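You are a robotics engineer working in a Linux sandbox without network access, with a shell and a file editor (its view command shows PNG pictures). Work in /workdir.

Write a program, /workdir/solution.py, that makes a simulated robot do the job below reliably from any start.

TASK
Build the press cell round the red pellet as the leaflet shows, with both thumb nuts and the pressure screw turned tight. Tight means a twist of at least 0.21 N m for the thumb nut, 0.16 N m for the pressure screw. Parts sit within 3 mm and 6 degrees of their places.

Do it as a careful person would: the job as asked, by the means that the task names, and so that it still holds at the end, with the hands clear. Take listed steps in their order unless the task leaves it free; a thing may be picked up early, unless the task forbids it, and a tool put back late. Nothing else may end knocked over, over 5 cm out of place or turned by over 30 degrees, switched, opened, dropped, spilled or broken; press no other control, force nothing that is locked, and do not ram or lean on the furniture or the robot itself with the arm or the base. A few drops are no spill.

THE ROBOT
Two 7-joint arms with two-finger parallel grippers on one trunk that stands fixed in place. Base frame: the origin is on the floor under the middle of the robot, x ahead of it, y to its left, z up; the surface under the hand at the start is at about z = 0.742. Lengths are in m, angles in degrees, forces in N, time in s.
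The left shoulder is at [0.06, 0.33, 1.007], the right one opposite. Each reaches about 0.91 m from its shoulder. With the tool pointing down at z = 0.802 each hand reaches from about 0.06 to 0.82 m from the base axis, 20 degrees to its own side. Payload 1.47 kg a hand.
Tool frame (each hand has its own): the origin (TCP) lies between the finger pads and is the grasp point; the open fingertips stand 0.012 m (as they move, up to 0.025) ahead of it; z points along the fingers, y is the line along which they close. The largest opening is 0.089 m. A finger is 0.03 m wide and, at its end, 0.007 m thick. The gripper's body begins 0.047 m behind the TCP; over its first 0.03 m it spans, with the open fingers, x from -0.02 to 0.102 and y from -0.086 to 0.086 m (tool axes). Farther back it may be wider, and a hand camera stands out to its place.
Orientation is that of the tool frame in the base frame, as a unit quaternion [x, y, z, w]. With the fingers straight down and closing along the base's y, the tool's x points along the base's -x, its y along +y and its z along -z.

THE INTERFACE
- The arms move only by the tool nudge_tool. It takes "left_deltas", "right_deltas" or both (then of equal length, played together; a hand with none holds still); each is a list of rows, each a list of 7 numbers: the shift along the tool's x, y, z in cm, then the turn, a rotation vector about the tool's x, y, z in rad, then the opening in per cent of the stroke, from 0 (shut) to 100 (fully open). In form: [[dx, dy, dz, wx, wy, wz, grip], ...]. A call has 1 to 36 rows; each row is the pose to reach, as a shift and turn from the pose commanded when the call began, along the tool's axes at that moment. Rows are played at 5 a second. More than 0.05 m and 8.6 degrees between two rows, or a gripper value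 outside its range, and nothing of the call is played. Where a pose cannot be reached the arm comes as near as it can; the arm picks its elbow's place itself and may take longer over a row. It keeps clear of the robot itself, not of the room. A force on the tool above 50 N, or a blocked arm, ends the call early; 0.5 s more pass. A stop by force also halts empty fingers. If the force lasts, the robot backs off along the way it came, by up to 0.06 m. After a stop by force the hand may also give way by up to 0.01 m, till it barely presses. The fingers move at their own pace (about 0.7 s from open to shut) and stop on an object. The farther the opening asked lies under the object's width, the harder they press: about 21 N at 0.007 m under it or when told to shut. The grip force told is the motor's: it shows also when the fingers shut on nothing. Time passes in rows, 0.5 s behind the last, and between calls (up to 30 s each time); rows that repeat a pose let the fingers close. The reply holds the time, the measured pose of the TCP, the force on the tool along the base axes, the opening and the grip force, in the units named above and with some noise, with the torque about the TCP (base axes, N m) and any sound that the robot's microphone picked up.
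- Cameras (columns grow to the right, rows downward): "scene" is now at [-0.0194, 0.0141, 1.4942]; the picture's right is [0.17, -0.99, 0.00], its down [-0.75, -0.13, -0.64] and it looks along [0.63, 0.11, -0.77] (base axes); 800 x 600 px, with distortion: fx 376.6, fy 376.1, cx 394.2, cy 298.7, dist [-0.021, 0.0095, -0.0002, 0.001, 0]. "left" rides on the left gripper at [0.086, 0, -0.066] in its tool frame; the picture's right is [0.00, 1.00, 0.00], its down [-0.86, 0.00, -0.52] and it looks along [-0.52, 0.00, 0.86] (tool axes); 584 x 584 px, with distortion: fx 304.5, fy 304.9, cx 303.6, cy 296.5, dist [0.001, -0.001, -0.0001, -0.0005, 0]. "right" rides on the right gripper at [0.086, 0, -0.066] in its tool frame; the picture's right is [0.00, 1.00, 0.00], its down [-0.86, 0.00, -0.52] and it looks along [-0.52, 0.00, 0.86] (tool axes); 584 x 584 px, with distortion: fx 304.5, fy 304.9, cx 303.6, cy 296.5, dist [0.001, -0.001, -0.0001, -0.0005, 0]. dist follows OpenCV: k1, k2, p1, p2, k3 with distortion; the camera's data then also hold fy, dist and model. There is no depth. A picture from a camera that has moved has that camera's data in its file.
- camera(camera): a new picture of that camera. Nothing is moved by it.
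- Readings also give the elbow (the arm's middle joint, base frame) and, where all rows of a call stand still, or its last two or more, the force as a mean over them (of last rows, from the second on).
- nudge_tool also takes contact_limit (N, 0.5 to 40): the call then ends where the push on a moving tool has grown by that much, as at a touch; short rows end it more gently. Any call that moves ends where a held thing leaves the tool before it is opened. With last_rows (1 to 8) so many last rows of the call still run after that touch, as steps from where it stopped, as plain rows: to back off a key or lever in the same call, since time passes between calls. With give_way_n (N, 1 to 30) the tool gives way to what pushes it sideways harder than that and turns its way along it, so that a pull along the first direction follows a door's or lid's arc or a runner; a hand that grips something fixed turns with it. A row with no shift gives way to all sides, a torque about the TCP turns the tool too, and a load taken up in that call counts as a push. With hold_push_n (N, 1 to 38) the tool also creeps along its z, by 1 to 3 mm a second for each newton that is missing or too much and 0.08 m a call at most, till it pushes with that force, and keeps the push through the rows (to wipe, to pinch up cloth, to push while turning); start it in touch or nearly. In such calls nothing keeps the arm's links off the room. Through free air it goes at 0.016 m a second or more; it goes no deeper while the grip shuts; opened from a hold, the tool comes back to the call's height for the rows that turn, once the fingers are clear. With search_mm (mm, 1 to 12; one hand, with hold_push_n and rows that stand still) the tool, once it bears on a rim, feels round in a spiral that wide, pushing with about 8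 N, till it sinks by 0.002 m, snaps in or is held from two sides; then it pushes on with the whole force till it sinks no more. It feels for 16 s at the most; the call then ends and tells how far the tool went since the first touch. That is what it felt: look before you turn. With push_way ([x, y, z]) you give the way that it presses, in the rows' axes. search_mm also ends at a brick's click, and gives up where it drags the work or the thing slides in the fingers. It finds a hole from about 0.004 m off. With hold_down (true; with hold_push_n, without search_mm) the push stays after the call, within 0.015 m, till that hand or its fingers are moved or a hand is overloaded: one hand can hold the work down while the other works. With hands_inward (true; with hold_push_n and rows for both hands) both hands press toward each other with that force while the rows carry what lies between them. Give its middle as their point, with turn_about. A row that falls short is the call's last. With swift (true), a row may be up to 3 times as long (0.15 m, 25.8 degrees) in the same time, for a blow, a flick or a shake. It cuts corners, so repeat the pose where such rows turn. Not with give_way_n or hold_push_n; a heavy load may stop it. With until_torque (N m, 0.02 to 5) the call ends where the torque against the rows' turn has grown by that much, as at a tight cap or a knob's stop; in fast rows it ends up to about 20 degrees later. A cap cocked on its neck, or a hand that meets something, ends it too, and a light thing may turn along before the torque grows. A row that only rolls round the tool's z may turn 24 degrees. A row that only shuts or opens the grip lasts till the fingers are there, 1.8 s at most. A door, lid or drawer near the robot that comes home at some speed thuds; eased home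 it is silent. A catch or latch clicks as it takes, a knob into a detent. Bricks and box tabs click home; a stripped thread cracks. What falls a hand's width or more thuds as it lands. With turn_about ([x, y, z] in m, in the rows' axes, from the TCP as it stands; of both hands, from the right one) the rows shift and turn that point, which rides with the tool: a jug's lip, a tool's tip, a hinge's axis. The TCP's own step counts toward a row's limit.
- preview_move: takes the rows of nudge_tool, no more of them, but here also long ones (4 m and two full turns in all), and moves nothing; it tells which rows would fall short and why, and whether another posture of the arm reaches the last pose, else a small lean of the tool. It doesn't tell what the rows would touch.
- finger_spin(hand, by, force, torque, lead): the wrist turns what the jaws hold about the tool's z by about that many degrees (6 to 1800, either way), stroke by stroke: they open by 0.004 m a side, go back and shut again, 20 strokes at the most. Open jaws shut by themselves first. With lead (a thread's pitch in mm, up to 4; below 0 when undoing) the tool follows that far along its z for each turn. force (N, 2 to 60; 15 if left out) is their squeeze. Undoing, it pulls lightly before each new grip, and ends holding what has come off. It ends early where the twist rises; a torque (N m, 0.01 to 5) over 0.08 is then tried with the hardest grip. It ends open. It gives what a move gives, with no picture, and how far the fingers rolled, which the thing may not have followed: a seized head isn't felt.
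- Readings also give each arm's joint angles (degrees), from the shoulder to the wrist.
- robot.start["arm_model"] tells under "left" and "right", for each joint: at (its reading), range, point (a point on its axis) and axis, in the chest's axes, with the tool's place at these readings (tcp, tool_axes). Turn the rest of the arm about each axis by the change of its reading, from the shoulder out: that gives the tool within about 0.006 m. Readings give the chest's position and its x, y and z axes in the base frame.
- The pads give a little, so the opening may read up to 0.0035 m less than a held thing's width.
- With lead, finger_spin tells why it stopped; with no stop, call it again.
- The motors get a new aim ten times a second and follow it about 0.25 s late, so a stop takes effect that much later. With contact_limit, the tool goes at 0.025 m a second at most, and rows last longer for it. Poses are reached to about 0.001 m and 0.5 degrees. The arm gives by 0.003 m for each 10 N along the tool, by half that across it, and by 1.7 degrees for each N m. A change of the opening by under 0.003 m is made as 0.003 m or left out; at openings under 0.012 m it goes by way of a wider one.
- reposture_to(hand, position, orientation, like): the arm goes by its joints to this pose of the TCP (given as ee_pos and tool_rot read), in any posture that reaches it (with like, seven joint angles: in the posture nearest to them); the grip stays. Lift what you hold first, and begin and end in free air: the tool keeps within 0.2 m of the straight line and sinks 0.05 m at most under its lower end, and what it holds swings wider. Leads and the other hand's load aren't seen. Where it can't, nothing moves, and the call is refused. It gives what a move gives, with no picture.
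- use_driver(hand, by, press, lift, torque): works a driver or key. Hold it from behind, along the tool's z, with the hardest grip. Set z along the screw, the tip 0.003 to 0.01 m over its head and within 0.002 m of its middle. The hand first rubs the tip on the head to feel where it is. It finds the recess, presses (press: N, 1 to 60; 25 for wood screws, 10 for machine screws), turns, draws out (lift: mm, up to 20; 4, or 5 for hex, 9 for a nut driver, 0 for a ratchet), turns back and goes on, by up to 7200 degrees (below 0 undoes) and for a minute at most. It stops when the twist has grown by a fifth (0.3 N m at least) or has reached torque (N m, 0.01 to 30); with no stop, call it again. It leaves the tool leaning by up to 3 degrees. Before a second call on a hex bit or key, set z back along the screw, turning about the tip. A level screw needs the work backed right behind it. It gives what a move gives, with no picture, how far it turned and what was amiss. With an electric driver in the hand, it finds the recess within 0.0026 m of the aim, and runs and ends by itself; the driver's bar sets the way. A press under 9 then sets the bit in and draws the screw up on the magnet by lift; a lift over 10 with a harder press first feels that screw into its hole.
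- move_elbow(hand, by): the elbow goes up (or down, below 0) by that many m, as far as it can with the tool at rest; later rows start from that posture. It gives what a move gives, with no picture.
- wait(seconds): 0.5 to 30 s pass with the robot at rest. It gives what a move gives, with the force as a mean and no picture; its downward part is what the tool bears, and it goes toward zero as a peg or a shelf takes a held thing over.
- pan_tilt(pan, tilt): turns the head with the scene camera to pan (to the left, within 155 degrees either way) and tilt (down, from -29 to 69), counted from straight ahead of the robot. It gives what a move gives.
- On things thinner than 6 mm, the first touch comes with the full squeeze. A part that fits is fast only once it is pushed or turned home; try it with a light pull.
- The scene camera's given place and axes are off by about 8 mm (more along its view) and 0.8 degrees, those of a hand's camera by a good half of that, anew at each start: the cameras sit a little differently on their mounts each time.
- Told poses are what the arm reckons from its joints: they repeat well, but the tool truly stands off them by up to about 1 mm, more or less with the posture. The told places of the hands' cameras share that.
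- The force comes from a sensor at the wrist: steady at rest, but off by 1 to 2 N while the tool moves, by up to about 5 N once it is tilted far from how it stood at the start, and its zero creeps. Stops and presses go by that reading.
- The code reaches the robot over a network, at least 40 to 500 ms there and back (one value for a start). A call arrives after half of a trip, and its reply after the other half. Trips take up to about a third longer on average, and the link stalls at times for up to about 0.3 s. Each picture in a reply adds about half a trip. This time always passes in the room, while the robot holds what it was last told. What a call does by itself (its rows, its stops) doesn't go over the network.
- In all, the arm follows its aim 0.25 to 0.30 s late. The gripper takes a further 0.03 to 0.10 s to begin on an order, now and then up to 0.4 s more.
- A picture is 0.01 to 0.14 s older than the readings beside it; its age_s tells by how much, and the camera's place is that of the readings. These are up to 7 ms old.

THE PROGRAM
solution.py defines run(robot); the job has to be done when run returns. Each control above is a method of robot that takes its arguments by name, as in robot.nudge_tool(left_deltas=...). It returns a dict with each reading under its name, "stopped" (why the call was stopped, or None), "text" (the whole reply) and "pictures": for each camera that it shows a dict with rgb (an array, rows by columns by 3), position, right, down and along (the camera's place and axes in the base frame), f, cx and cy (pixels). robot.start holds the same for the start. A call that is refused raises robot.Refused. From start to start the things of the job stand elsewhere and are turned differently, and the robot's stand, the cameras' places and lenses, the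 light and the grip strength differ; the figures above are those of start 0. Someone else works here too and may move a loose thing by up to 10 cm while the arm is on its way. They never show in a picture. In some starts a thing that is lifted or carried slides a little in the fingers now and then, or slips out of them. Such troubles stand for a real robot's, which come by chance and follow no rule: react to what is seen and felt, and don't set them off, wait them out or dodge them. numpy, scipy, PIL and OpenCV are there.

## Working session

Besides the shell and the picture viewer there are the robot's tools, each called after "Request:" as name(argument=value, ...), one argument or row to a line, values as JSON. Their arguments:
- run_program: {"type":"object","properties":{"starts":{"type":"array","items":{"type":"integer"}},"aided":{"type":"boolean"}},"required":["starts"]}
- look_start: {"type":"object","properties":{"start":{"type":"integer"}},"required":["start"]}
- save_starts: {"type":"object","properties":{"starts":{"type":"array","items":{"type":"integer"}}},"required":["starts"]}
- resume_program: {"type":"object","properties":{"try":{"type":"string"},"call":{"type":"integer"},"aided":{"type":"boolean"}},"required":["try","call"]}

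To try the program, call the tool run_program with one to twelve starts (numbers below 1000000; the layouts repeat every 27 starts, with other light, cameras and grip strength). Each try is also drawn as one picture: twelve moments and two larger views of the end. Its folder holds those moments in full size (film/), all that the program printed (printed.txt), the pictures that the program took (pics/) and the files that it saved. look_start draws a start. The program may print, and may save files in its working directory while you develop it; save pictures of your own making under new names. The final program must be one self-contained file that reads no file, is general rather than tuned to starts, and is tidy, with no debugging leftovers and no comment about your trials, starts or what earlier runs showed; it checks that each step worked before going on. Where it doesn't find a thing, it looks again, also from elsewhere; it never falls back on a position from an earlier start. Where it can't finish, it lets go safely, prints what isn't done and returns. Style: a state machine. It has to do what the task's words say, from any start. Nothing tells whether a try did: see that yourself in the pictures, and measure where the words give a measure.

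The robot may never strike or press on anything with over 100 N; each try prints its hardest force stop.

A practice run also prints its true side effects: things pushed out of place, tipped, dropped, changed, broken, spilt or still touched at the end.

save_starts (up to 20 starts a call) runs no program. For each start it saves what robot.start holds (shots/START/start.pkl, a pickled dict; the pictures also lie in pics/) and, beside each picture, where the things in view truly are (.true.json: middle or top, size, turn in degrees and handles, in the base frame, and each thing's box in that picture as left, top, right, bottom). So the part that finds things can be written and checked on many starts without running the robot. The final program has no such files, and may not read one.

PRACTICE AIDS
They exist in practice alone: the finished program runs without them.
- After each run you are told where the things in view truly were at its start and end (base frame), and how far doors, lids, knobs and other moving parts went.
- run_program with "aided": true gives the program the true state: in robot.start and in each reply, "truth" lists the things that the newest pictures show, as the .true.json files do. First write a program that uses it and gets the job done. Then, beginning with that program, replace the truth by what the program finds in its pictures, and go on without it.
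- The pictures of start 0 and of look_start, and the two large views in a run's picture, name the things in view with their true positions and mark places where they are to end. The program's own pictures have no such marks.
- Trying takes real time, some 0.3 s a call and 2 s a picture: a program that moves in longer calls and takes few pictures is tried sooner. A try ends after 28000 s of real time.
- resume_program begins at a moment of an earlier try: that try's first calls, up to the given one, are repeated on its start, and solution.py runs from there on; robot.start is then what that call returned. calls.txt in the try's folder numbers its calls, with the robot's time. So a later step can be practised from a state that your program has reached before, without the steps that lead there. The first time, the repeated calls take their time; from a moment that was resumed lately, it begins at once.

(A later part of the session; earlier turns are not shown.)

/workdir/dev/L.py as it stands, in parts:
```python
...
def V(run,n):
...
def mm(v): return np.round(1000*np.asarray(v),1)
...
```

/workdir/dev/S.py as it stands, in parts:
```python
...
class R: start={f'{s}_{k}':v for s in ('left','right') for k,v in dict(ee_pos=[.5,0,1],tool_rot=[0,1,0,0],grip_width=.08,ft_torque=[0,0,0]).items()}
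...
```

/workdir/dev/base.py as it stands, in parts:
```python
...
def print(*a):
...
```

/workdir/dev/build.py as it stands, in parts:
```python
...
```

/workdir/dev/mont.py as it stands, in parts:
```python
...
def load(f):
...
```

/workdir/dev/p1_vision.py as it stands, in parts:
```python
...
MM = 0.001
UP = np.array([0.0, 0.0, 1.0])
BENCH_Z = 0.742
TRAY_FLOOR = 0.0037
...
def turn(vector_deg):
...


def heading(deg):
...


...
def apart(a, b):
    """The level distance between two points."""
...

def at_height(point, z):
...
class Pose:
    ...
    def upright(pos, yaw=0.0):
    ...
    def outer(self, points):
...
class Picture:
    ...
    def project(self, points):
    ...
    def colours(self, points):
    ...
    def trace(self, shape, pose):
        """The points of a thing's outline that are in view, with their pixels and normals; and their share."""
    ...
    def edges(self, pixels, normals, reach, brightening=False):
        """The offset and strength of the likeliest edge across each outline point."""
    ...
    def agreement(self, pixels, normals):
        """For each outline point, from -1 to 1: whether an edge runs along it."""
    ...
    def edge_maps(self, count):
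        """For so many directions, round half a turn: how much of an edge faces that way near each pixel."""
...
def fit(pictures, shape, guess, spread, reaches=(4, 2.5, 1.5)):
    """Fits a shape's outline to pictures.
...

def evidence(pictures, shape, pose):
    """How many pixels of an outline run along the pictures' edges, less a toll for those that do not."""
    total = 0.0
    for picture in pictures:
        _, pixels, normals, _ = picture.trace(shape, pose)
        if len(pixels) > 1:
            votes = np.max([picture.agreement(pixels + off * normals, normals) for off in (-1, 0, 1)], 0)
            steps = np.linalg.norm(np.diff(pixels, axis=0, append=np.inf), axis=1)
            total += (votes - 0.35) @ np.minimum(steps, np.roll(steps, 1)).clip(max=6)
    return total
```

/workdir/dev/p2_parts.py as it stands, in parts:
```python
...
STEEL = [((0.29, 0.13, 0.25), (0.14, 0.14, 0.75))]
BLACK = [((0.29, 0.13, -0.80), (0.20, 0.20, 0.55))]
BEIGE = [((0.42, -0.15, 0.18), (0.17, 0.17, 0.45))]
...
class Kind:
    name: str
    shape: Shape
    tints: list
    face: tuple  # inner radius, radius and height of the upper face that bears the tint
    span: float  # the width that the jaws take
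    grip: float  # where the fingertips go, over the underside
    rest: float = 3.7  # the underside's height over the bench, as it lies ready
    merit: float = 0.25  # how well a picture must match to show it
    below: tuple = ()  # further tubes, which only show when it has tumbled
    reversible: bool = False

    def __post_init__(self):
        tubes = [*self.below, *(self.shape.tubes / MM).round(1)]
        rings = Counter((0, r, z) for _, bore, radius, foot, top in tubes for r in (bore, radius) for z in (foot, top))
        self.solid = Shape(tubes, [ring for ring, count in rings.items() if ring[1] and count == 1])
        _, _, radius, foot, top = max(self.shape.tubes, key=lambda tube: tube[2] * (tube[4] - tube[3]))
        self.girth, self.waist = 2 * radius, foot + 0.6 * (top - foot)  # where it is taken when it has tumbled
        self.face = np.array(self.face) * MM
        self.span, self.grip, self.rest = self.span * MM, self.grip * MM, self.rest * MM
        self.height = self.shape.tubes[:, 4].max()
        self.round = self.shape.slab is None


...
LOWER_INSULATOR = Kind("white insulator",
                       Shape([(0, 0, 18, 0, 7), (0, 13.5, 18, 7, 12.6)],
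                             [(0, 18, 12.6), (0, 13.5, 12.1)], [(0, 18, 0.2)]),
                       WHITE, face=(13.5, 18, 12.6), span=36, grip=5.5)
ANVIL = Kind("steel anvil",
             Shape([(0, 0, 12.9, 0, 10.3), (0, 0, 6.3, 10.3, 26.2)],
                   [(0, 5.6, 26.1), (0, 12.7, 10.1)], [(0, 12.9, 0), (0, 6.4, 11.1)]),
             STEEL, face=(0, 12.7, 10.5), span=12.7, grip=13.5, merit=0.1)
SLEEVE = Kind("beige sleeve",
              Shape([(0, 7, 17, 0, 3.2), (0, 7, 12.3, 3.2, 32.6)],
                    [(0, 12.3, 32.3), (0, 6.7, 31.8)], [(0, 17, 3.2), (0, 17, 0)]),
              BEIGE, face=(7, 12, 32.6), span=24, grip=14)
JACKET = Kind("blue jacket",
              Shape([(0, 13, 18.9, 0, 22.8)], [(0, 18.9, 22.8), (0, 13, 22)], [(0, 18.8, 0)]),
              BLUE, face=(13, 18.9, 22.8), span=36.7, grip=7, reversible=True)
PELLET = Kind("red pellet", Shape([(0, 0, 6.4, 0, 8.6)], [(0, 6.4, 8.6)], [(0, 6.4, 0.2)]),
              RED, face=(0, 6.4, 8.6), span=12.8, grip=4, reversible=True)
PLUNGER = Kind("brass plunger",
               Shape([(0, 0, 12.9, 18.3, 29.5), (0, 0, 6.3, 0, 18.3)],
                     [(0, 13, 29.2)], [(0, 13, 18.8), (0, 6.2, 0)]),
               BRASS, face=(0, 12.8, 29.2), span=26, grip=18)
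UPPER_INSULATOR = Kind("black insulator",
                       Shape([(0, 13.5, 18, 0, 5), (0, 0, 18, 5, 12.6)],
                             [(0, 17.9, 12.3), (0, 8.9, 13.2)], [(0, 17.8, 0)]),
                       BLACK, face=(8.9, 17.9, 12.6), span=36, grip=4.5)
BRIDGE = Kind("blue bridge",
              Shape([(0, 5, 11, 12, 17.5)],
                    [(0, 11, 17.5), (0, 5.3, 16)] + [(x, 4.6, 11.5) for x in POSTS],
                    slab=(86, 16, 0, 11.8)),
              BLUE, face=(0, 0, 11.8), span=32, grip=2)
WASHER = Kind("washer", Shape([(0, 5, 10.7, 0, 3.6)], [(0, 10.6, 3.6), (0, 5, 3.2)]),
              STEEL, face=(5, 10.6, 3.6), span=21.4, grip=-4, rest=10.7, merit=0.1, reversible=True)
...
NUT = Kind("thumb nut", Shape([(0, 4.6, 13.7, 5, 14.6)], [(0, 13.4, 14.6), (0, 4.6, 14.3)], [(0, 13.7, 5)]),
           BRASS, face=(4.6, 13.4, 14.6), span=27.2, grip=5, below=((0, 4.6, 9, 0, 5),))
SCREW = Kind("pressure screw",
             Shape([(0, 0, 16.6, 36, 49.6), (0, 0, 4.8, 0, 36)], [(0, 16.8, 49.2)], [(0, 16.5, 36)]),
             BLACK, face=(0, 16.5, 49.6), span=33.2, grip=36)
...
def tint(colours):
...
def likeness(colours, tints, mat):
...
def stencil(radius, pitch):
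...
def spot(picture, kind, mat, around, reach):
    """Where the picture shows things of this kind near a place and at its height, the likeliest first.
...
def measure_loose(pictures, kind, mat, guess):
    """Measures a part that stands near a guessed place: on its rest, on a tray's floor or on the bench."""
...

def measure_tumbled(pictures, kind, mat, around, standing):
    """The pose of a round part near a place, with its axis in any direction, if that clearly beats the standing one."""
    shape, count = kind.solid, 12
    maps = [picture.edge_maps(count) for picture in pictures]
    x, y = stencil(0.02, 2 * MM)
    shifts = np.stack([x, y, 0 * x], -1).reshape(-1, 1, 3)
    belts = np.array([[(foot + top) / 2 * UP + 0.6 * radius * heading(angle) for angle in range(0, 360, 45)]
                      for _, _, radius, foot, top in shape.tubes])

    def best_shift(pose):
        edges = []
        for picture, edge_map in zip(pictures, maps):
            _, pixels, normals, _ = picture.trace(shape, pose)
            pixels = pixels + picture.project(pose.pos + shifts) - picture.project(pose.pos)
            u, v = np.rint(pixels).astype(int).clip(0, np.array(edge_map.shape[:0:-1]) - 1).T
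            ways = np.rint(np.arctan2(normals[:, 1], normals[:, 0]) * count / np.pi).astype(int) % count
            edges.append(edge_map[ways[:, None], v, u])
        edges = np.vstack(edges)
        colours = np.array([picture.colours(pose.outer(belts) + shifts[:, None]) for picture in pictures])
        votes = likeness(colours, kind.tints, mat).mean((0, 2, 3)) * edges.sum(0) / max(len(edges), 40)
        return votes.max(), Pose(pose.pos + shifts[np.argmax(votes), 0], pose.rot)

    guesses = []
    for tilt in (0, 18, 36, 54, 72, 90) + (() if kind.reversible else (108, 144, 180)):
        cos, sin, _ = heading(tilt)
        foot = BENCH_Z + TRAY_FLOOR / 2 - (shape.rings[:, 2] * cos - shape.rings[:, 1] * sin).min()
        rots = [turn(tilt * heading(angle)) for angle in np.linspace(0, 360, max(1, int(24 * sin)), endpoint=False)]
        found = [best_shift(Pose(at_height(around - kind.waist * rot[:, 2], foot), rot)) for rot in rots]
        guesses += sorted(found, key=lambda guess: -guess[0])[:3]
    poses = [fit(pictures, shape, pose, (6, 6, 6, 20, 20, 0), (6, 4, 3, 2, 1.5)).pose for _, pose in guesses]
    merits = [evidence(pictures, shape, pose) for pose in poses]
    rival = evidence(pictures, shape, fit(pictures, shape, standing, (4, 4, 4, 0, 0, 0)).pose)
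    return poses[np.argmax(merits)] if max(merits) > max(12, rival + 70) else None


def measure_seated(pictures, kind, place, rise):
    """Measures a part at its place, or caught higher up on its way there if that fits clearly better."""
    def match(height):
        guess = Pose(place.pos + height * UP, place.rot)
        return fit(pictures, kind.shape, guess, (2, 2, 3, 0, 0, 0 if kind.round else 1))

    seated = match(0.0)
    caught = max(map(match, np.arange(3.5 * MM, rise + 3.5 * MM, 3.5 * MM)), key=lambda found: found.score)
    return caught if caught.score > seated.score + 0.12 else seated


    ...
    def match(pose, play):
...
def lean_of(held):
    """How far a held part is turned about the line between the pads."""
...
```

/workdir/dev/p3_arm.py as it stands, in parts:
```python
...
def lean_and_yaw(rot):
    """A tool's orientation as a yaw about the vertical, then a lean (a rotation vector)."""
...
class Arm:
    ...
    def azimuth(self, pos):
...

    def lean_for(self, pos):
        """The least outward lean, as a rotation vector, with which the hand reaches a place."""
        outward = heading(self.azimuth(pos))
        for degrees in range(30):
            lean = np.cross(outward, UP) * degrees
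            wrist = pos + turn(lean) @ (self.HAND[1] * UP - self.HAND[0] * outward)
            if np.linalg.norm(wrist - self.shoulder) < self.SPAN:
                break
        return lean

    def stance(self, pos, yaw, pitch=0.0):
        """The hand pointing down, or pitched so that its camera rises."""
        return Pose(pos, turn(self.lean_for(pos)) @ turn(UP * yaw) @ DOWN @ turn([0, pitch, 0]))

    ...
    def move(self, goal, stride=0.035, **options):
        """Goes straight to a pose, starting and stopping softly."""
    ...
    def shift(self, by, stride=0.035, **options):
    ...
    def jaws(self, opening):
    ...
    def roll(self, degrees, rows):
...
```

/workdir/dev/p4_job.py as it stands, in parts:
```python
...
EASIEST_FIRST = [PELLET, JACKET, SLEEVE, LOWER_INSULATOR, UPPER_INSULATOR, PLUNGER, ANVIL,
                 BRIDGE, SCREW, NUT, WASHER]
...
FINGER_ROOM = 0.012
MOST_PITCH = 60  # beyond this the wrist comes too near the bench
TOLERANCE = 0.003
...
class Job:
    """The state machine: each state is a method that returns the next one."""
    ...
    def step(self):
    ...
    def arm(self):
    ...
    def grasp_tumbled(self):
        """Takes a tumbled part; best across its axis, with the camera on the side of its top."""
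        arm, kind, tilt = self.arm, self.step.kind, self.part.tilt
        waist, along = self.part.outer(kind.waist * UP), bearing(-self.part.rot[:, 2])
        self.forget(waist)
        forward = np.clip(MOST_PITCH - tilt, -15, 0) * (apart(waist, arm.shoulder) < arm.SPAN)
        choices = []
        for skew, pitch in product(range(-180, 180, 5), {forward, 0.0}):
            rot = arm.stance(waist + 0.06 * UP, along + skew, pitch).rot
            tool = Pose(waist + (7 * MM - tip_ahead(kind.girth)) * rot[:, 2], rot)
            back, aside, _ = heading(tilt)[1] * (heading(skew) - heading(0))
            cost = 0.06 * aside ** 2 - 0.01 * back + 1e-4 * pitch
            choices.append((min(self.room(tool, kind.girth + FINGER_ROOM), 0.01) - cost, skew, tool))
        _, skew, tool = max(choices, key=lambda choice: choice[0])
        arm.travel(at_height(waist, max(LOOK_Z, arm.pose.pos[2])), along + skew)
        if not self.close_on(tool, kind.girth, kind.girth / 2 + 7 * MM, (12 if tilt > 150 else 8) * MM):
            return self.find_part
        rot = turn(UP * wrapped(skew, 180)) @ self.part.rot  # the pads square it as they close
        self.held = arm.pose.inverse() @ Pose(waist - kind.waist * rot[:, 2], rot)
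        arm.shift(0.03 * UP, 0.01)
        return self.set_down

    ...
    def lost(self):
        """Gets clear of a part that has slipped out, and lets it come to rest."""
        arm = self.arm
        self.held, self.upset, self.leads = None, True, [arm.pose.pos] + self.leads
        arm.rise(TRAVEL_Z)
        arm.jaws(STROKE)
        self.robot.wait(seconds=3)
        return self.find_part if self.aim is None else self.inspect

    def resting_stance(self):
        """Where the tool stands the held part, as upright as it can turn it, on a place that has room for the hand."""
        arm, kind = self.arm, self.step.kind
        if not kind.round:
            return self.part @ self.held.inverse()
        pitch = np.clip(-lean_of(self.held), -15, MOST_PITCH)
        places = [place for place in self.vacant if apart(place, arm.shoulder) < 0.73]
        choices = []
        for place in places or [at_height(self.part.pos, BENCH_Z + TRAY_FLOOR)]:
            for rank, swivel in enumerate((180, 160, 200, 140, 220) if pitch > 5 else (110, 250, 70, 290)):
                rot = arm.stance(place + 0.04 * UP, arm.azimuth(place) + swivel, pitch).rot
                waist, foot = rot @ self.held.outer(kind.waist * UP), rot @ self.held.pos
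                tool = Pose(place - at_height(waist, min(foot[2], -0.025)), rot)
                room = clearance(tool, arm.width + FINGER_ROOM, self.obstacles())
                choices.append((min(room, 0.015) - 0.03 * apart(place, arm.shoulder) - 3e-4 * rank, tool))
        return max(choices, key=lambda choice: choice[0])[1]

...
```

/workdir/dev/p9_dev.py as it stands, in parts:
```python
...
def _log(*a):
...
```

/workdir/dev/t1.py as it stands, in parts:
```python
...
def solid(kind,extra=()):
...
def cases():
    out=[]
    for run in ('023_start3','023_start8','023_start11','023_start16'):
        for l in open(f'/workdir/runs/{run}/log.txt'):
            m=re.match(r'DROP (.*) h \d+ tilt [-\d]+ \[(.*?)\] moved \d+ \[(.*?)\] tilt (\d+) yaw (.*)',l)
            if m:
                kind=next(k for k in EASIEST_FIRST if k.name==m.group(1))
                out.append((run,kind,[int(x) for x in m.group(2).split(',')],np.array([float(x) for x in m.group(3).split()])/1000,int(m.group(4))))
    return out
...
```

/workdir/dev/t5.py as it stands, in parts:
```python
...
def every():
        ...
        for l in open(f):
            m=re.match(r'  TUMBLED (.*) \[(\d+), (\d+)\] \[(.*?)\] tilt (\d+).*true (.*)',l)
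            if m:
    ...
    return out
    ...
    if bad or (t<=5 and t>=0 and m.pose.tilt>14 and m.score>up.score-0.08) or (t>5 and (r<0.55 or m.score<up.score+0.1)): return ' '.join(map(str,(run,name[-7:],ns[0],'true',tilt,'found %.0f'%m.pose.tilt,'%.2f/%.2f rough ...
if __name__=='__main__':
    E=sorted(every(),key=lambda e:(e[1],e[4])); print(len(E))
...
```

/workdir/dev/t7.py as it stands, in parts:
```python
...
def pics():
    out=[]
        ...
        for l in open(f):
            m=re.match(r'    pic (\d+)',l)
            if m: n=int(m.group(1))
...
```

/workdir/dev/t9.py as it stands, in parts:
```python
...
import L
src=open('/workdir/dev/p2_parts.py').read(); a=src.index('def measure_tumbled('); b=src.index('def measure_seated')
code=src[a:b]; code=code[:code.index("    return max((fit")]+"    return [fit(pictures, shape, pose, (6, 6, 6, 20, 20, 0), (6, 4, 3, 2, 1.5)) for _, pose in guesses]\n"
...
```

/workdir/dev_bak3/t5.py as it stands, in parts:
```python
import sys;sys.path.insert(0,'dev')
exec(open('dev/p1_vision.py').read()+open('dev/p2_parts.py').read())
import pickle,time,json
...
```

View /tmp/a.png

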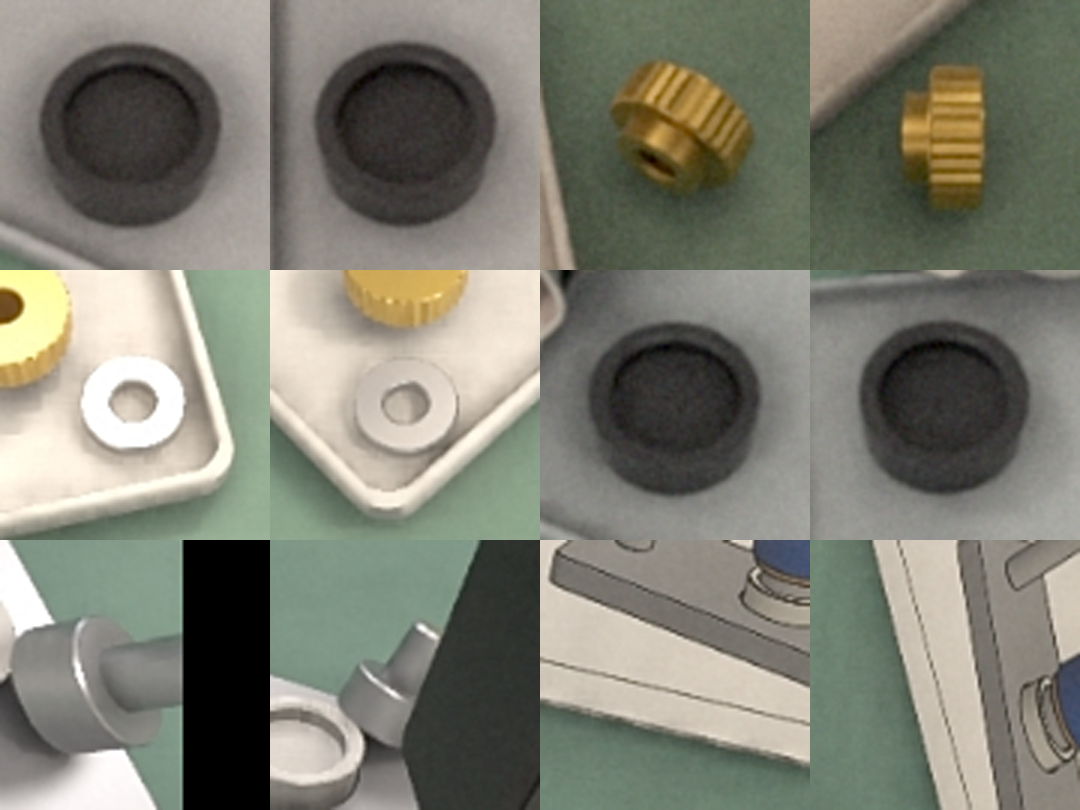

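```bash
cd /workdir/dev; cat > t24.py <<'E'
from S import *
from multiprocessing import Pool
cv2.setNumThreads(1)
def ev(ps,kind,pose): return round(evidence(ps,kind.solid,pose))
def case(run,n,kind,c,tilt):
    ps=[V(run,n),V(run,n+1)]; c=np.array(c)/1000; out=[]
    for a in range(0,360,15 if 0<tilt<180 else 360):
        rot=turn(tilt*heading(a)); g=Pose(c-kind.height/2*rot[:,2],rot)
        m=fit(ps,kind.solid,g,(6,6,6,20,20,0),(6,4,3,2,1.5)); out.append((ev(ps,kind,m.pose),round(m.pose.tilt),mm(m.pose.outer(kind.height/2*UP)),round(m.score,2)))
    up=measure_loose(ps,kind,ps[0].mat,Pose.upright(at_height(c,BENCH_Z+kind.rest)))
    print(run,n,max(out,key=lambda o:o[0]),'standing',round(up.score,2),ev(ps,kind,fit(ps,kind.solid,up.pose,(4,4,4,0,0,0)).pose))
case('030_start36',93,UPPER_INSULATOR,(560,306,752.5),180)
case('030_start38',136,UPPER_INSULATOR,(632,309,752.5),180)
case('030_start36',227,NUT,(522,-117,756),90)
E
python3 t24.py; grep -E "LOOSE black" ../runs/030_start3[68]/log.txt | cut -c19-130 | head -30; grep -B1 -A28 "LOOSE black insulator \[136" ../runs/030_start38/log.txt | cut -c1-140 | tail -8
```

```text
030_start36 93 (410, 178, array([560.4, 306.8, 750.4]), 0.69) standing 0.58 269
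030_start38 136 (352, 177, array([632. , 309. , 750.6]), 0.66) standing 0.55 235
030_start36 227 (112, 88, array([ 521.4, -116.7,  754. ]), 0.31) standing -0.04 -96
6/log.txt:  LOOSE black insulator [86, 87] [566.6 361.3 745.7] yaw0.0 score 0.84 true ([567.0, 361.0, 753.0], 0)
6/log.txt:  LOOSE black insulator [89, 90] [625.1 315.  745.7] yaw0.0 score 0.84 true ([625.0, 314.0, 753.0], 0)
6/log.txt:  LOOSE black insulator [93, 94] [560.2 306.7 745.7] yaw0.0 score 0.58 true ([560.0, 306.0, 753.0], 18
6/log.txt:  LOOSE black insulator [139, 140] [478.7 146.4 742. ] yaw0.0 score 0.56 true None
6/log.txt:  LOOSE black insulator [142, 143] [491.7 138.5 742. ] yaw0.0 score 0.61 true ([492.0, 138.0, 749.0], 
6/log.txt:  LOOSE black insulator [145, 146] [484.6 140.6 742. ] yaw0.0 score 0.63 true ([484.0, 141.0, 749.0], 
6/log.txt:  LOOSE black insulator [148, 149] [491.7 135.8 742. ] yaw0.0 score 0.62 true ([492.0, 135.0, 749.0], 
6/log.txt:  LOOSE black insulator [151, 152] [496.5 108.1 742. ] yaw0.0 score 0.16 true ([501.0, 108.0, 749.0], 
6/log.txt:  LOOSE black insulator [154, 155] [495.9 142.3 742. ] yaw0.0 score 0.62 true ([496.0, 142.0, 749.0], 
6/log.txt:  LOOSE black insulator [157, 158] [467.8 138.8 748.2] yaw0.0 score 0.28 true ([471.0, 142.0, 749.0], 
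6/log.txt:  LOOSE black insulator [160, 161] [502.9 134.2 742. ] yaw0.0 score 0.62 true ([503.0, 134.0, 749.0], 
6/log.txt:  LOOSE black insulator [163, 164] [496.6 136.6 742. ] yaw0.0 score 0.64 true ([497.0, 136.0, 749.0], 
6/log.txt:  LOOSE black insulator [166, 167] [502.  141.6 742. ] yaw0.0 score 0.61 true ([502.0, 141.0, 749.0], 
6/log.txt:  LOOSE black insulator [169, 170] [502.1 140.6 742. ] yaw0.0 score 0.62 true ([502.0, 140.0, 749.0], 
6/log.txt:  LOOSE black insulator [172, 173] [490.2 133.6 747.8] yaw0.0 score 0.26 true ([494.0, 137.0, 749.0], 
6/log.txt:  LOOSE black insulator [175, 176] [501.4 140.8 742. ] yaw0.0 score 0.62 true ([501.0, 140.0, 749.0], 
6/log.txt:  LOOSE black insulator [178, 179] [512.  139.2 742. ] yaw0.0 score 0.86 true ([512.0, 139.0, 749.0], 
8/log.txt:  LOOSE black insulator [125, 126] [632.9 307.8 745.7] yaw0.0 score 0.83 true ([633.0, 308.0, 753.0], 
8/log.txt:  LOOSE black insulator [133, 134] [645.6 513.5 747.6] yaw0.0 score -0.04 true ([650.0, 510.0, 760.0],
8/log.txt:  LOOSE black insulator [136, 137] [629.6 303.9 745.7] yaw0.0 score 0.31 true ([632.0, 309.0, 753.0], 
8/log.txt:  LOOSE black insulator [139, 140] [632.4 304.  745.7] yaw0.0 score 0.30 true ([635.0, 309.0, 753.0], 
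8/log.txt:  LOOSE black insulator [143, 144] [654.9 319.  745.7] yaw0.0 score -0.15 true ([654.0, 306.0, 753.0],
8/log.txt:  LOOSE black insulator [146, 147] [645.1 323.6 745.7] yaw0.0 score -0.20 true ([647.0, 309.0, 753.0],
8/log.txt:  LOOSE black insulator [150, 151] [632.1 292.6 745.7] yaw0.0 score 0.10 true ([640.0, 299.0, 753.0], 
8/log.txt:  LOOSE black insulator [155, 156] [665.8 327.6 738.7] yaw0.0 score -0.29 true ([645.0, 309.0, 753.0],
8/log.txt:  LOOSE black insulator [158, 159] [642.9 306.5 745.7] yaw0.0 score 0.20 true ([648.0, 312.0, 753.0], 
8/log.txt:  LOOSE black insulator [161, 162] [626.7 328.3 745.7] yaw0.0 score -0.10 true ([636.0, 308.0, 753.0],
8/log.txt:  LOOSE black insulator [164, 165] [632.3 306.7 745.7] yaw0.0 score 0.21 true ([638.0, 309.0, 753.0], 
8/log.txt:  LOOSE black insulator [170, 171] [632.7 318.8 745.7] yaw0.0 score 0.09 true ([632.0, 309.0, 757.0], 
8/log.txt:  LOOSE black insulator [173, 174] [635.1 299.4 750.5] yaw0.0 score 0.04 true ([643.0, 299.0, 753.0], 
  FIT other [136, 137] [627.6 300.1 763.7] yaw-50.0 tilt155.4 d [-1.5 -1.3  2.5] [-9.6  6.3  0. ] score 0.33 share 1.00
  FIT other [136, 137] [609.9 328.9 764.2] yaw48.4 tilt142.5 d [ 1.9 -0.5 -0.4] [-2.7  2.5 -0. ] score -0.08 share 1.00
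  FIT other [136, 137] [626.7 300.2 765. ] yaw-99.0 tilt157.1 d [-1.8 -1.1  1. ] [-13.7   6.9  -0. ] score 0.31 share 1.00
  FIT other [136, 137] [608.5 329.1 754.3] yaw-0.2 tilt167.4 d [-1.  -3.   2.2] [ 2.2 12.4  0. ] score -0.02 share 1.00
  FIT other [136, 137] [630.5 304.7 743.1] yaw0.0 tilt0.0 d [ 0.9  0.8 -2.6] [0. 0. 0.] score 0.48 share 1.00
  TUMBLED black insulator [136, 137] [632.  308.8 750.3] tilt 24 toward -112 score 260 true ([632.0, 309.0, 753.0], 180)
GRASP_TUMBLED black insulator c450 t786
    c451 t789 l 4  [631.3 307.5 861.1] yaw68.1 [-0.3 -0. ] F [-0.6, -0.2, 0.5] Mz 0.02 w 88.8 0.1 j  
```

```bash
cd /workdir/dev; cat > t25.py <<'E'
from S import *
src=open('/workdir/dev/p2_parts.py').read(); a=src.index('def measure_tumbled('); b=src.index('def measure_seated')
code=src[a:b]; code=code[:code.index("        votes = likeness")]+"""        return likeness(colours, kind.tints, mat).mean((0, 2, 3)), edges.sum(0) / max(len(edges), 40), pose.pos + shifts[:,0], (tint(colours)-mat).mean((0,2,3))
    return best_shift
"""
g=dict(globals()); exec(code,g)
def case(run,n,kind,c,tilt,around):
    ps=[V(run,n),V(run,n+1)]; c=np.array(c)/1000; bs=g['measure_tumbled'](ps,kind,ps[0].mat,None,None); R=[]
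    for a in range(0,360,15 if 0<tilt<180 else 360):
        rot=turn(tilt*heading(a)); cos,sin,_=heading(tilt)
        foot = BENCH_Z + TRAY_FLOOR / 2 - (kind.solid.rings[:, 2] * cos - kind.solid.rings[:, 1] * sin).min()
        col,ed,pos,ti=bs(Pose(at_height(np.array(around)/1000-kind.waist*rot[:,2],foot),rot)); mid=pos+kind.height/2*rot[:,2]
        i=np.argmax(col*ed); j=np.argmin(np.linalg.norm((mid-c)[:,:2],axis=1))
        R.append((col[i]*ed[i],a,mm(mid[i]),col[i].round(2),ed[i].round(2),'| true',col[j].round(2),ed[j].round(2),ti[j],ev(ps,kind,fit(ps,kind.solid,Pose(pos[i],rot),(6,6,6,20,20,0),(6,4,3,2,1.5)).pose)))
    print(run,n)
    for r in sorted(R,key=lambda r:-r[0])[:8]: print('  ',*r[1:])
def ev(ps,kind,pose): return round(evidence(ps,kind.solid,pose))
case('030_start36',93,UPPER_INSULATOR,(560,306,752.5),180,(560,306,745))
case('030_start38',136,UPPER_INSULATOR,(632,309,752.5),180,(628,304,745))
case('030_start36',227,NUT,(522,-117,756),90,(521,-118,745))
E
python3 t25.py
```

```text
030_start36 93
   0 [562.  302.  750.2] 0.47 0.27 | true 0.3 0.42 [ 0.32  0.15 -1.51] 335
030_start38 136
   0 [610.  328.  750.2] 0.65 0.17 | true 0.23 0.38 [ 0.31  0.17 -1.58] -167
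030_start36 227
   45 [ 522.6 -119.6  757.6] 0.78 0.19 | true 0.73 0.19 [ 0.49 -0.72 -0.18] -75
   30 [ 519.3 -119.   757.6] 0.74 0.19 | true 0.69 0.18 [ 0.49 -0.73 -0.23] -90
   225 [ 521.4 -118.4  757.6] 0.76 0.18 | true 0.74 0.17 [ 0.49 -0.72 -0.18] -58
   210 [ 518.7 -117.   757.6] 0.77 0.17 | true 0.68 0.15 [ 0.49 -0.72 -0.23] -77
   315 [ 521.4 -115.6  757.6] 0.64 0.2 | true 0.66 0.13 [ 0.52 -0.83 -0.24] 89
   300 [ 522.  -118.3  757.6] 0.73 0.17 | true 0.63 0.18 [ 0.51 -0.81 -0.27] 15
   120 [ 520.  -117.7  757.6] 0.81 0.15 | true 0.75 0.15 [ 0.5  -0.77 -0.12] -99
   135 [ 520.6 -116.4  757.6] 0.77 0.15 | true 0.62 0.16 [ 0.49 -0.76 -0.26] -76
```

```bash
cd /workdir/dev; python3 - <<'E'
s=open('p2_parts.py').read()
s=s.replace("BLACK = [((0.29, 0.13, -0.80), (0.20, 0.20, 0.55))]","BLACK = [((0.29, 0.13, -1.05), (0.20, 0.20, 0.80))]")
s=s.replace("        guesses += sorted(found, key=lambda guess: -guess[0])[:3]\n","        guesses += found\n")
open('p2_parts.py','w').write(s)
E
cat > t26.py <<'E'
from t5 import *
import L
def cases30():
    out=[]
    for f in sorted(glob.glob('/workdir/runs/030*/log.txt')):
        for l in open(f):
            m=re.match(r'  TUMBLED (.*) \[(\d+), (\d+)\] \[(.*?)\] tilt (\d+).*true (.*)',l)
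            if m:
                c=np.array([float(x) for x in m.group(4).split()])/1000
                tr=eval(m.group(6)); ok=tr and apart(np.array(tr[0])/1000,c)<0.025
                if not tr and 'black' in l: continue
                out.append((f.split('/')[3],m.group(1),[int(m.group(2)),int(m.group(3))],np.array(tr[0])/1000 if ok else c,tr[1] if ok else -1))
    return out
def dataset():
    E=sorted(every()+cases30(),key=lambda e:(e[1],e[4])); seen=[]; F=[]
    for e in E:
        k=(e[0],e[1],e[4],tuple(np.round(e[3]*(300 if e[4]!=180 else 30))))
        k0=(e[1],e[4])
        if k not in seen and (e[4]!=0 or sum(x[1:3]==k0 for x in seen)<7): F.append(e); seen.append(k)
    return F
src=open('/workdir/dev/p2_parts.py').read(); a=src.index('def measure_tumbled('); b=src.index('def measure_seated')
code=src[a:b]; code=code[:code.index("    merits = ")]+"    return poses, [g[0] for g in guesses], belts\n"
g=dict(vars(L)); exec(code,g); allfits=g['measure_tumbled']
def det(ps,kind,pose,belts):
    B=[];W=[]
    for p in ps:
        _,pix,nor,_=p.trace(kind.solid,pose)
        if len(pix)<2: continue
        B.append(np.max([p.agreement(pix+d*nor,nor) for d in (-1,0,1)],0))
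        st=np.linalg.norm(np.diff(pix,axis=0,append=np.inf),axis=1); W.append(np.minimum(st,np.roll(st,1)).clip(0,6))
    B=np.concatenate(B) if B else np.zeros(1); W=np.concatenate(W) if W else np.zeros(1)
    col=likeness(np.array([p.colours(pose.outer(belts)) for p in ps]),kind.tints,ps[0].mat).mean()
    cos,sin,_=heading(pose.tilt); low=pose.pos[2]+(kind.solid.rings[:,2]*cos-kind.solid.rings[:,1]*sin).min()-BENCH_Z
    return dict(tilt=pose.tilt,mid=pose.outer(kind.height/2*UP),ev=float((B-0.35)@W),mean=float(B@W/(W.sum()+1e-9)),n=float(W.sum()),col=float(col),low=low)
def one(e):
    run,name,ns,c,tilt=e; kind=next(k for k in EASIEST_FIRST if k.name==name)
    ps=[V(run,n) for n in ns]; mat=ps[0].mat; t0=time.time()
    up=measure_loose(ps,kind,mat,Pose.upright(at_height(c,BENCH_Z+kind.rest)))
    us=fit(ps,kind.solid,up.pose,(4,4,4,0,0,0))
    poses,votes,belts=allfits(ps,kind,mat,c+[0.004,-0.003,0],None); t=time.time()-t0
    return e,up.score,det(ps,kind,us.pose,belts),[dict(det(ps,kind,p,belts),vote=v) for p,v in zip(poses,votes)],t
if __name__=='__main__':
    F=dataset(); print(len(F),flush=True); pickle.dump(Pool(2).map(one,F,1),open('/tmp/t26.pkl','wb'))
E
timeout 3000 python3 t26.py
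```

```text
211
```

```bash
cd /workdir/dev; cat > t27.py <<'E'
import pickle,numpy as np
R=pickle.load(open('/tmp/t26.pkl','rb')); REV=('washer','blue jacket','red pellet')
print('time',np.mean([r[4] for r in R]).round(1),np.max([r[4] for r in R]).round(1))
rows={'up':[],'tu':[],'junk':[],'wrong':[]}
for e,us,u,fits,_ in R:
    t=e[4]; rev=e[1] in REV; t=min(t,180-t) if rev and t>=0 else t
    b=max(fits,key=lambda f:f['ev']); bt=min(b['tilt'],180-b['tilt']) if rev else b['tilt']
    d=f"{e[0][4:]} {e[1][-5:]} p{e[2][0]} t{t} f{bt:.0f} gain{b['ev']-u['ev']:.0f} ev{b['ev']:.0f} mean{b['mean']:.2f} col{b['col']:.2f} low{1000*b['low']:.0f} up{us:.2f}"
    k='junk' if t<0 else 'up' if t<=8 else 'tu' if abs(bt-t)<=10 and np.hypot(*(b['mid']-e[3])[:2])<0.004 else 'wrong'
    rows[k].append((b,u,bt,d))
print({k:len(v) for k,v in rows.items()})
print('UP, found tilted'); [print('  ',r[3]) for r in sorted((r for r in rows['up'] if r[2]>8),key=lambda r:r[1]['ev']-r[0]['ev'])[:5]]
print('WRONG'); [print('  ',r[3]) for r in rows['wrong']]
print('JUNK'); [print('  ',r[3]) for r in sorted(rows['junk'],key=lambda r:-r[0]['mean'])[:22]]
print('TRUE low mean'); [print('  ',r[3]) for r in sorted(rows['tu'],key=lambda r:r[0]['mean'])[:10]]
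print('TRUE low col'); [print('  ',r[3]) for r in sorted(rows['tu'],key=lambda r:r[0]['col'])[:5]]
print('TRUE low gain'); [print('  ',r[3]) for r in sorted(rows['tu'],key=lambda r:r[0]['ev']-r[1]['ev'])[:8]]
print('low range',sorted(round(1000*r[0]['low']) for r in rows['tu'])[::8])
E
python3 t27.py
```

```text
time 3.1 5.0
{'up': 78, 'tu': 81, 'junk': 48, 'wrong': 4}
UP, found tilted
   start11 asher p77 t0 f22 gain44 ev273 mean0.87 col0.95 low-1 up0.87
   start8 asher p71 t0 f21 gain42 ev291 mean0.91 col0.99 low-1 up0.91
   start16 asher p67 t0 f17 gain38 ev250 mean0.86 col0.96 low-1 up0.87
   start26 asher p138 t0 f22 gain37 ev280 mean0.90 col0.92 low-2 up0.93
   start26 asher p114 t0 f25 gain33 ev291 mean0.91 col0.91 low5 up0.96
WRONG
   start38 leeve p84 t14 f14 gain138 ev126 mean0.48 col0.36 low7 up0.10
   start3 screw p60 t42 f38 gain187 ev77 mean0.49 col0.89 low0 up-0.01
   start28 screw p318 t70 f52 gain429 ev109 mean0.53 col0.96 low-1 up-0.25
   start11 b nut p84 t32 f1 gain221 ev256 mean0.78 col0.87 low3 up0.15
JUNK
   start114 acket p48 t-1 f1 gain3 ev527 mean0.90 col0.38 low3 up0.89
   start114 ellet p57 t-1 f1 gain0 ev115 mean0.89 col0.86 low3 up0.82
   start114 b nut p120 t-1 f3 gain8 ev276 mean0.86 col0.85 low3 up0.83
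   start114 unger p66 t-1 f4 gain5 ev235 mean0.85 col0.90 low3 up0.73
   start114 b nut p111 t-1 f2 gain10 ev265 mean0.84 col0.77 low2 up0.77
   start32 unger p85 t-1 f34 gain98 ev189 mean0.83 col0.57 low-9 up0.40
   start114 b nut p124 t-1 f3 gain9 ev261 mean0.83 col0.80 low3 up0.78
   start32 unger p89 t-1 f33 gain100 ev184 mean0.83 col0.58 low-9 up0.41
   start27 unger p104 t-1 f35 gain390 ev180 mean0.81 col0.85 low-11 up-0.24
   start32 unger p82 t-1 f39 gain388 ev162 mean0.77 col0.74 low-10 up-0.27
   start114 screw p133 t-1 f35 gain-25 ev236 mean0.75 col0.99 low7 up0.68
   start114 lator p75 t-1 f157 gain58 ev331 mean0.70 col0.84 low-8 up0.89
   start35 lator p22 t-1 f111 gain583 ev174 mean0.60 col0.55 low-3 up-0.20
   start35 lator p33 t-1 f110 gain568 ev166 mean0.58 col0.55 low-2 up-0.21
   start35 lator p42 t-1 f107 gain616 ev136 mean0.56 col0.43 low4 up-0.31
   start35 lator p51 t-1 f110 gain580 ev133 mean0.55 col0.36 low-1 up-0.26
   start35 lator p80 t-1 f105 gain287 ev98 mean0.52 col0.36 low-5 up-0.04
   start35 lator p59 t-1 f108 gain613 ev117 mean0.52 col0.46 low-2 up-0.29
   start35 lator p72 t-1 f105 gain272 ev97 mean0.51 col0.39 low-5 up-0.06
   start35 lator p30 t-1 f108 gain550 ev93 mean0.49 col0.60 low-0 up-0.29
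   start35 lator p38 t-1 f72 gain243 ev58 mean0.44 col0.39 low6 up-0.03
   start35 lator p64 t-1 f77 gain380 ev55 mean0.44 col0.42 low0 up-0.24
TRUE low mean
   start36 b nut p227 t90 f91 gain188 ev91 mean0.50 col0.65 low-1 up-0.04
   start28 b nut p277 t90 f97 gain187 ev87 mean0.51 col0.64 low-2 up0.02
   start38 lator p133 t90 f91 gain151 ev105 mean0.53 col0.86 low-1 up0.01
   start8 unger p15 t180 f179 gain221 ev117 mean0.54 col0.43 low-1 up-0.07
   start27 unger p68 t70 f70 gain238 ev92 mean0.54 col0.83 low-0 up-0.10
   start28 unger p96 t76 f75 gain244 ev104 mean0.56 col0.80 low2 up-0.05
   start38 lator p170 t165 f164 gain73 ev214 mean0.56 col0.54 low2 up0.33
   start28 unger p83 t90 f90 gain276 ev117 mean0.58 col0.76 low2 up-0.14
   start27 unger p78 t90 f91 gain272 ev111 mean0.58 col0.79 low-1 up-0.12
   start27 unger p91 t70 f69 gain228 ev121 mean0.59 col0.86 low2 up0.01
TRUE low col
   start31 unger p78 t180 f180 gain176 ev273 mean0.77 col0.35 low4 up0.40
   start3 leeve p32 t16 f15 gain398 ev481 mean0.83 col0.42 low3 up0.23
   start8 unger p15 t180 f179 gain221 ev117 mean0.54 col0.43 low-1 up-0.07
   start32 unger p67 t180 f180 gain126 ev209 mean0.70 col0.47 low3 up0.41
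   start29 unger p70 t180 f180 gain152 ev256 mean0.74 col0.49 low2 up0.28
TRUE low gain
   start8 asher p85 t22 f22 gain27 ev181 mean0.78 col0.97 low2 up0.47
   start3 asher p67 t27 f30 gain31 ev205 mean0.81 col0.97 low3 up0.55
   start34 asher p114 t27 f26 gain39 ev198 mean0.81 col0.98 low2 up0.45
   start26 asher p118 t20 f28 gain59 ev275 mean0.86 col0.99 low1 up0.74
   start33 asher p130 t20 f24 gain64 ev259 mean0.81 col0.99 low3 up0.60
   start33 asher p126 t21 f25 gain67 ev244 mean0.79 col1.00 low3 up0.53
   start30 asher p109 t31 f34 gain70 ev279 mean0.93 col0.98 low1 up0.76
   start38 lator p170 t165 f164 gain73 ev214 mean0.56 col0.54 low2 up0.33
low range [-3, -2, -1, 1, 2, 2, 2, 3, 3, 3, 4]
```

```bash
cd /workdir/dev; python3 - <<'E'
s=open('p2_parts.py').read()
a=s.index('def measure_tumbled('); b=s.index('def measure_seated')
new='''def measure_tumbled(pictures, kind, mat, around, standing):
    """The pose of a round part near a place, its axis in any direction, if that clearly beats the standing one."""
    shape, count = kind.solid, 12
    maps = [picture.edge_maps(count) for picture in pictures]
    x, y = stencil(0.02, 2 * MM)
    shifts = np.stack([x, y, 0 * x], -1).reshape(-1, 1, 3)
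    belts = np.array([(foot + top) / 2 * UP + 0.6 * radius * heading(angle)
                      for _, _, radius, foot, top in shape.tubes for angle in range(0, 360, 45)])

    def sag(tilt):
        """How far the part's lowest point lies under the middle of its underside."""
        cos, sin, _ = heading(tilt)
        return (shape.rings[:, 1] * sin - shape.rings[:, 2] * cos).max()

    def best_shift(pose):
        edges = []
        for picture, edge_map in zip(pictures, maps):
            _, pixels, normals, _ = picture.trace(shape, pose)
            pixels = pixels + picture.project(pose.pos + shifts) - picture.project(pose.pos)
            u, v = np.rint(pixels).astype(int).clip(0, np.array(edge_map.shape[:0:-1]) - 1).T
            ways = np.rint(np.arctan2(normals[:, 1], normals[:, 0]) * count / np.pi).astype(int) % count
            edges.append(edge_map[ways[:, None], v, u])
        colours = np.array([picture.colours(pose.outer(belts) + shifts) for picture in pictures])
        votes = likeness(colours, kind.tints, mat).mean((0, 2)) * np.vstack(edges).sum(0)
        return Pose(pose.pos + shifts[np.argmax(votes), 0], pose.rot)

    best, merit = None, evidence(pictures, shape, fit(pictures, shape, standing, (4, 4, 4, 0, 0, 0)).pose) + 70
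    for tilt in (0, 18, 36, 54, 72, 90) + (() if kind.reversible else (108, 144, 180)):
        for angle in np.linspace(0, 360, max(1, int(24 * heading(tilt)[1])), endpoint=False):
            rot = turn(tilt * heading(angle))
            foot = at_height(around - kind.waist * rot[:, 2], BENCH_Z + TRAY_FLOOR / 2 + sag(tilt))
            pose = fit(pictures, shape, best_shift(Pose(foot, rot)), (6, 6, 6, 20, 20, 0), (6, 4, 3, 2, 1.5)).pose
            if pose.pos[2] - sag(pose.tilt) > BENCH_Z - 4.5 * MM and evidence(pictures, shape, pose) > merit:
                best, merit = pose, evidence(pictures, shape, pose)
    return best if best and evidence(pictures, shape, best, kind.clarity) > 0 else None


'''
s=s[:a]+new+s[b:]
s=s.replace('''    merit: float = 0.25  # how well a picture must match to show it
''','''    merit: float = 0.25  # how well a picture must match to show it
    clarity: float = 0.45  # the same, for its outline alone, when it has tumbled
''')
s=s.replace("WHITE, face=(13.5, 18, 12.6), span=36, grip=5.5)","WHITE, face=(13.5, 18, 12.6), span=36, grip=5.5, clarity=0.65)")
open('p2_parts.py','w').write(s)

s=open('p1_vision.py').read()
s=s.replace("def evidence(pictures, shape, pose):","def evidence(pictures, shape, pose, toll=0.35):")
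s=s.replace('''"""How many pixels of an outline run along the pictures' edges, less a toll for those that do not."""''','''"""How many pixels of an outline run along the pictures' edges, less a toll on every pixel of it."""''')
s=s.replace("total += (votes - 0.35) @","total += (votes - toll) @")
open('p1_vision.py','w').write(s)

s=open('p3_arm.py').read()
a=s.index('    def lean_for('); b=s.index('    def stance(')
s=s[:a]+'''    def overreach(self, pos, lean):
        """By how much the arm is too short for the hand to stand at a place with this lean."""
        wrist = pos + turn(lean) @ (self.HAND[1] * UP - self.HAND[0] * heading(self.azimuth(pos)))
        return max(0.0, np.linalg.norm(wrist - self.shoulder) - self.SPAN)

    def lean_for(self, pos):
        """The least outward lean, as a rotation vector, with which the hand reaches a place."""
        leans = np.outer(range(30), np.cross(heading(self.azimuth(pos)), UP))
        return next((lean for lean in leans if not self.overreach(pos, lean)), leans[-1])

'''+s[b:]
open('p3_arm.py','w').write(s)

s=open('p4_job.py').read()
s=s.replace('''        forward = np.clip(MOST_PITCH - tilt, -15, 0) * (apart(waist, arm.shoulder) < arm.SPAN)
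        choices = []
        for skew, pitch in product(range(-180, 180, 5), {forward, 0.0}):
            rot = arm.stance(waist + 0.06 * UP, along + skew, pitch).rot
''','''        forward, hover = np.clip(MOST_PITCH - tilt, LEAST_PITCH, 0), waist + 0.06 * UP
        choices = []
        for skew, pitch in product(range(-180, 180, 5), {forward, 0.6 * forward, 0.0}):
            rot = arm.stance(hover, along + skew, pitch).rot
''')
s=s.replace("cost = 0.06 * aside ** 2 - 0.01 * back + 1e-4 * pitch\n","cost = 0.06 * aside ** 2 - 0.01 * back + 1e-4 * pitch + arm.overreach(hover, lean_and_yaw(rot)[0])\n")
s=s.replace("MOST_PITCH = 60  # beyond this the wrist comes too near the bench","LEAST_PITCH, MOST_PITCH = -24, 60  # beyond these the camera or the wrist comes too near the bench")
s=s.replace("pitch = np.clip(-lean_of(self.held), -15, MOST_PITCH)","pitch = np.clip(-lean_of(self.held), LEAST_PITCH, MOST_PITCH)")
s=s.replace("if apart(place, arm.shoulder) < 0.73]","if 0.5 < apart(place, arm.shoulder) < 0.73]")
s=s.replace("- 0.03 * apart(place, arm.shoulder) - 3e-4 * rank","- 0.03 * abs(apart(place, arm.shoulder) - 0.58) - 3e-4 * rank")
s=s.replace('''        self.held, self.upset, self.leads = None, True, [arm.pose.pos] + self.leads
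''','''        self.held, self.aim, self.upset, self.leads = None, None, True, [arm.pose.pos] + self.leads
''')
s=s.replace('''        return self.find_part if self.aim is None else self.inspect
''','''        return self.inspect if apart(arm.pose.pos, self.frame.outer([self.step.x, 0, 0])) < 0.05 else self.find_part
''')
open('p4_job.py','w').write(s)
E
cat > t28.py <<'E'
from t26 import dataset
from t21 import *
if __name__=='__main__':
    F=[e for e in dataset() if '029' not in e[0]]
    t0=time.time(); R=Pool(2).map(one,F,1)
    print(len(F),'cases',sum(r[0] for r in R),'ok',round(time.time()-t0),'s')
    for ok,d in R:
        if not ok: print(*d)
E
timeout 580 python3 t28.py
```

```text
Traceback (most recent call last):
  File "/workdir/dev/t28.py", line 1, in <module>
    from t26 import dataset
  File "/workdir/dev/t26.py", line 22, in <module>
    code=src[a:b]; code=code[:code.index("    merits = ")]+"    return poses, [g[0] for g in guesses], belts\n"
                              ~~~~~~~~~~^^^^^^^^^^^^^^^^^
ValueError: substring not found
```

```bash
cd /workdir/dev; sed -n '1,/^    return F/p' t26.py > t26b.py; sed -i 's/from t26 import/from t26b import/; s/^from t21 import \*/from t21 import one,Pool,time/' t28.py; timeout 580 python3 t28.py
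```

```text
203 cases 190 ok 355 s
030_start38  sleeve 84 true 14 found 14 ev 126 up 0.10
024_start27 plunger 104 true -1 found 148 ev 142 up -0.24
027_start32 plunger 82 true -1 found 177 ev 139 up -0.27
023_start3 e screw 60 true 42 found 38 ev 77 up -0.01
025_start28 e screw 318 true 70 found 52 ev 109 up -0.25
023_start11 umb nut 84 true 32 found 1 ev 256 up 0.15
024_start26 washer 118 true 20 found 0 ev 0 up 0.74
027_start33 washer 130 true 20 found 0 ev 0 up 0.60
027_start33 washer 126 true 21 found 0 ev 0 up 0.53
023_start3 washer 67 true 27 found 0 ev 0 up 0.55
030_start34 washer 114 true 27 found 0 ev 0 up 0.45
026_start30 washer 109 true 31 found 0 ev 0 up 0.76
023_start8 washer 85 true 22 found 0 ev 0 up 0.47
```

```bash
cd /workdir/dev; cat > t29.py <<'E'
from S import *
from multiprocessing import Pool
cv2.setNumThreads(1)
def one(run):
    out=[]; n=None; k=0
    for l in open(f'/workdir/runs/{run}/log.txt'):
        m=re.match(r'    pic (\d+)',l)
        if m: n=int(m.group(1))
        m=re.match(r'  SPOT (black insulator|pressure screw) (.*)',l)
        if m:
            k+=1
            if k%2 or k>30: continue
            kind=UPPER_INSULATOR if 'black' in l else SCREW; p=V(run,n); old=eval(m.group(2))
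            new=[mm(q.pos[:2]).round().astype(int).tolist() for q in spot(p,kind,p.mat,at_height(p.tool.pos,BENCH_Z+kind.rest),0.17)]
            if len(old)!=len(new) or (old and np.abs(np.subtract(old[0],new[0])).max()>3): out.append((run,n,kind.name,old,new))
    return out
if __name__=='__main__':
    runs=[os.path.basename(d) for d in sorted(glob.glob('/workdir/runs/029*')+glob.glob('/workdir/runs/022*')+glob.glob('/workdir/runs/021*'))]
    for o in Pool(2).map(one,runs,1):
        for x in o: print(*x)
E
timeout 580 python3 t29.py | head -30
```

```text
(no output)
```

```bash
cd /workdir; cat > dev/e_force2.py <<'E'

_carry = Job.carry
_rng = None; _drops = Counter()
PDROP = {LOWER_INSULATOR: .5, ANVIL: .5, SLEEVE: .5, JACKET: .3, PELLET: .4, PLUNGER: .2, UPPER_INSULATOR: .6, BRIDGE: .5, WASHER: .1, NUT: .1, SCREW: .3}
def carry(s):
    global _rng
    if _rng is None: _rng = np.random.default_rng(int(abs(s.robot.start['left_ee_pos'][0]) * 1e4) + int(abs(s.robot.start['right_ee_pos'][1]) * 1e8))
    kind, arm = s.step.kind, s.arm
    if not _drops[len(s.todo)] and arm.pose.pos[2] < 0.86 and s.aim is None:
        _drops[len(s.todo)] += 1
        if _rng.random() < PDROP[kind]:
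            h = _rng.uniform(0.05, 0.12); tilt = _rng.uniform(10, 35) * (0.4 if kind is BRIDGE else 1)
            arm.shift(h * UP); arm.move(arm.pose @ Pose(np.zeros(3), turn([0, tilt, 0])))
            arm.jaws(kind.span + 0.006); arm.move(arm.stance(at_height(arm.pose.pos, 0.935), arm.yaw))
            _log('FORCED drop', kind.name, round(h * 1000), round(tilt))
            raise Slipped
    return _carry(s)
Job.carry = carry
E
python3 dev/build.py exp=dev/e_force2.py
```

```text
(no output)
```

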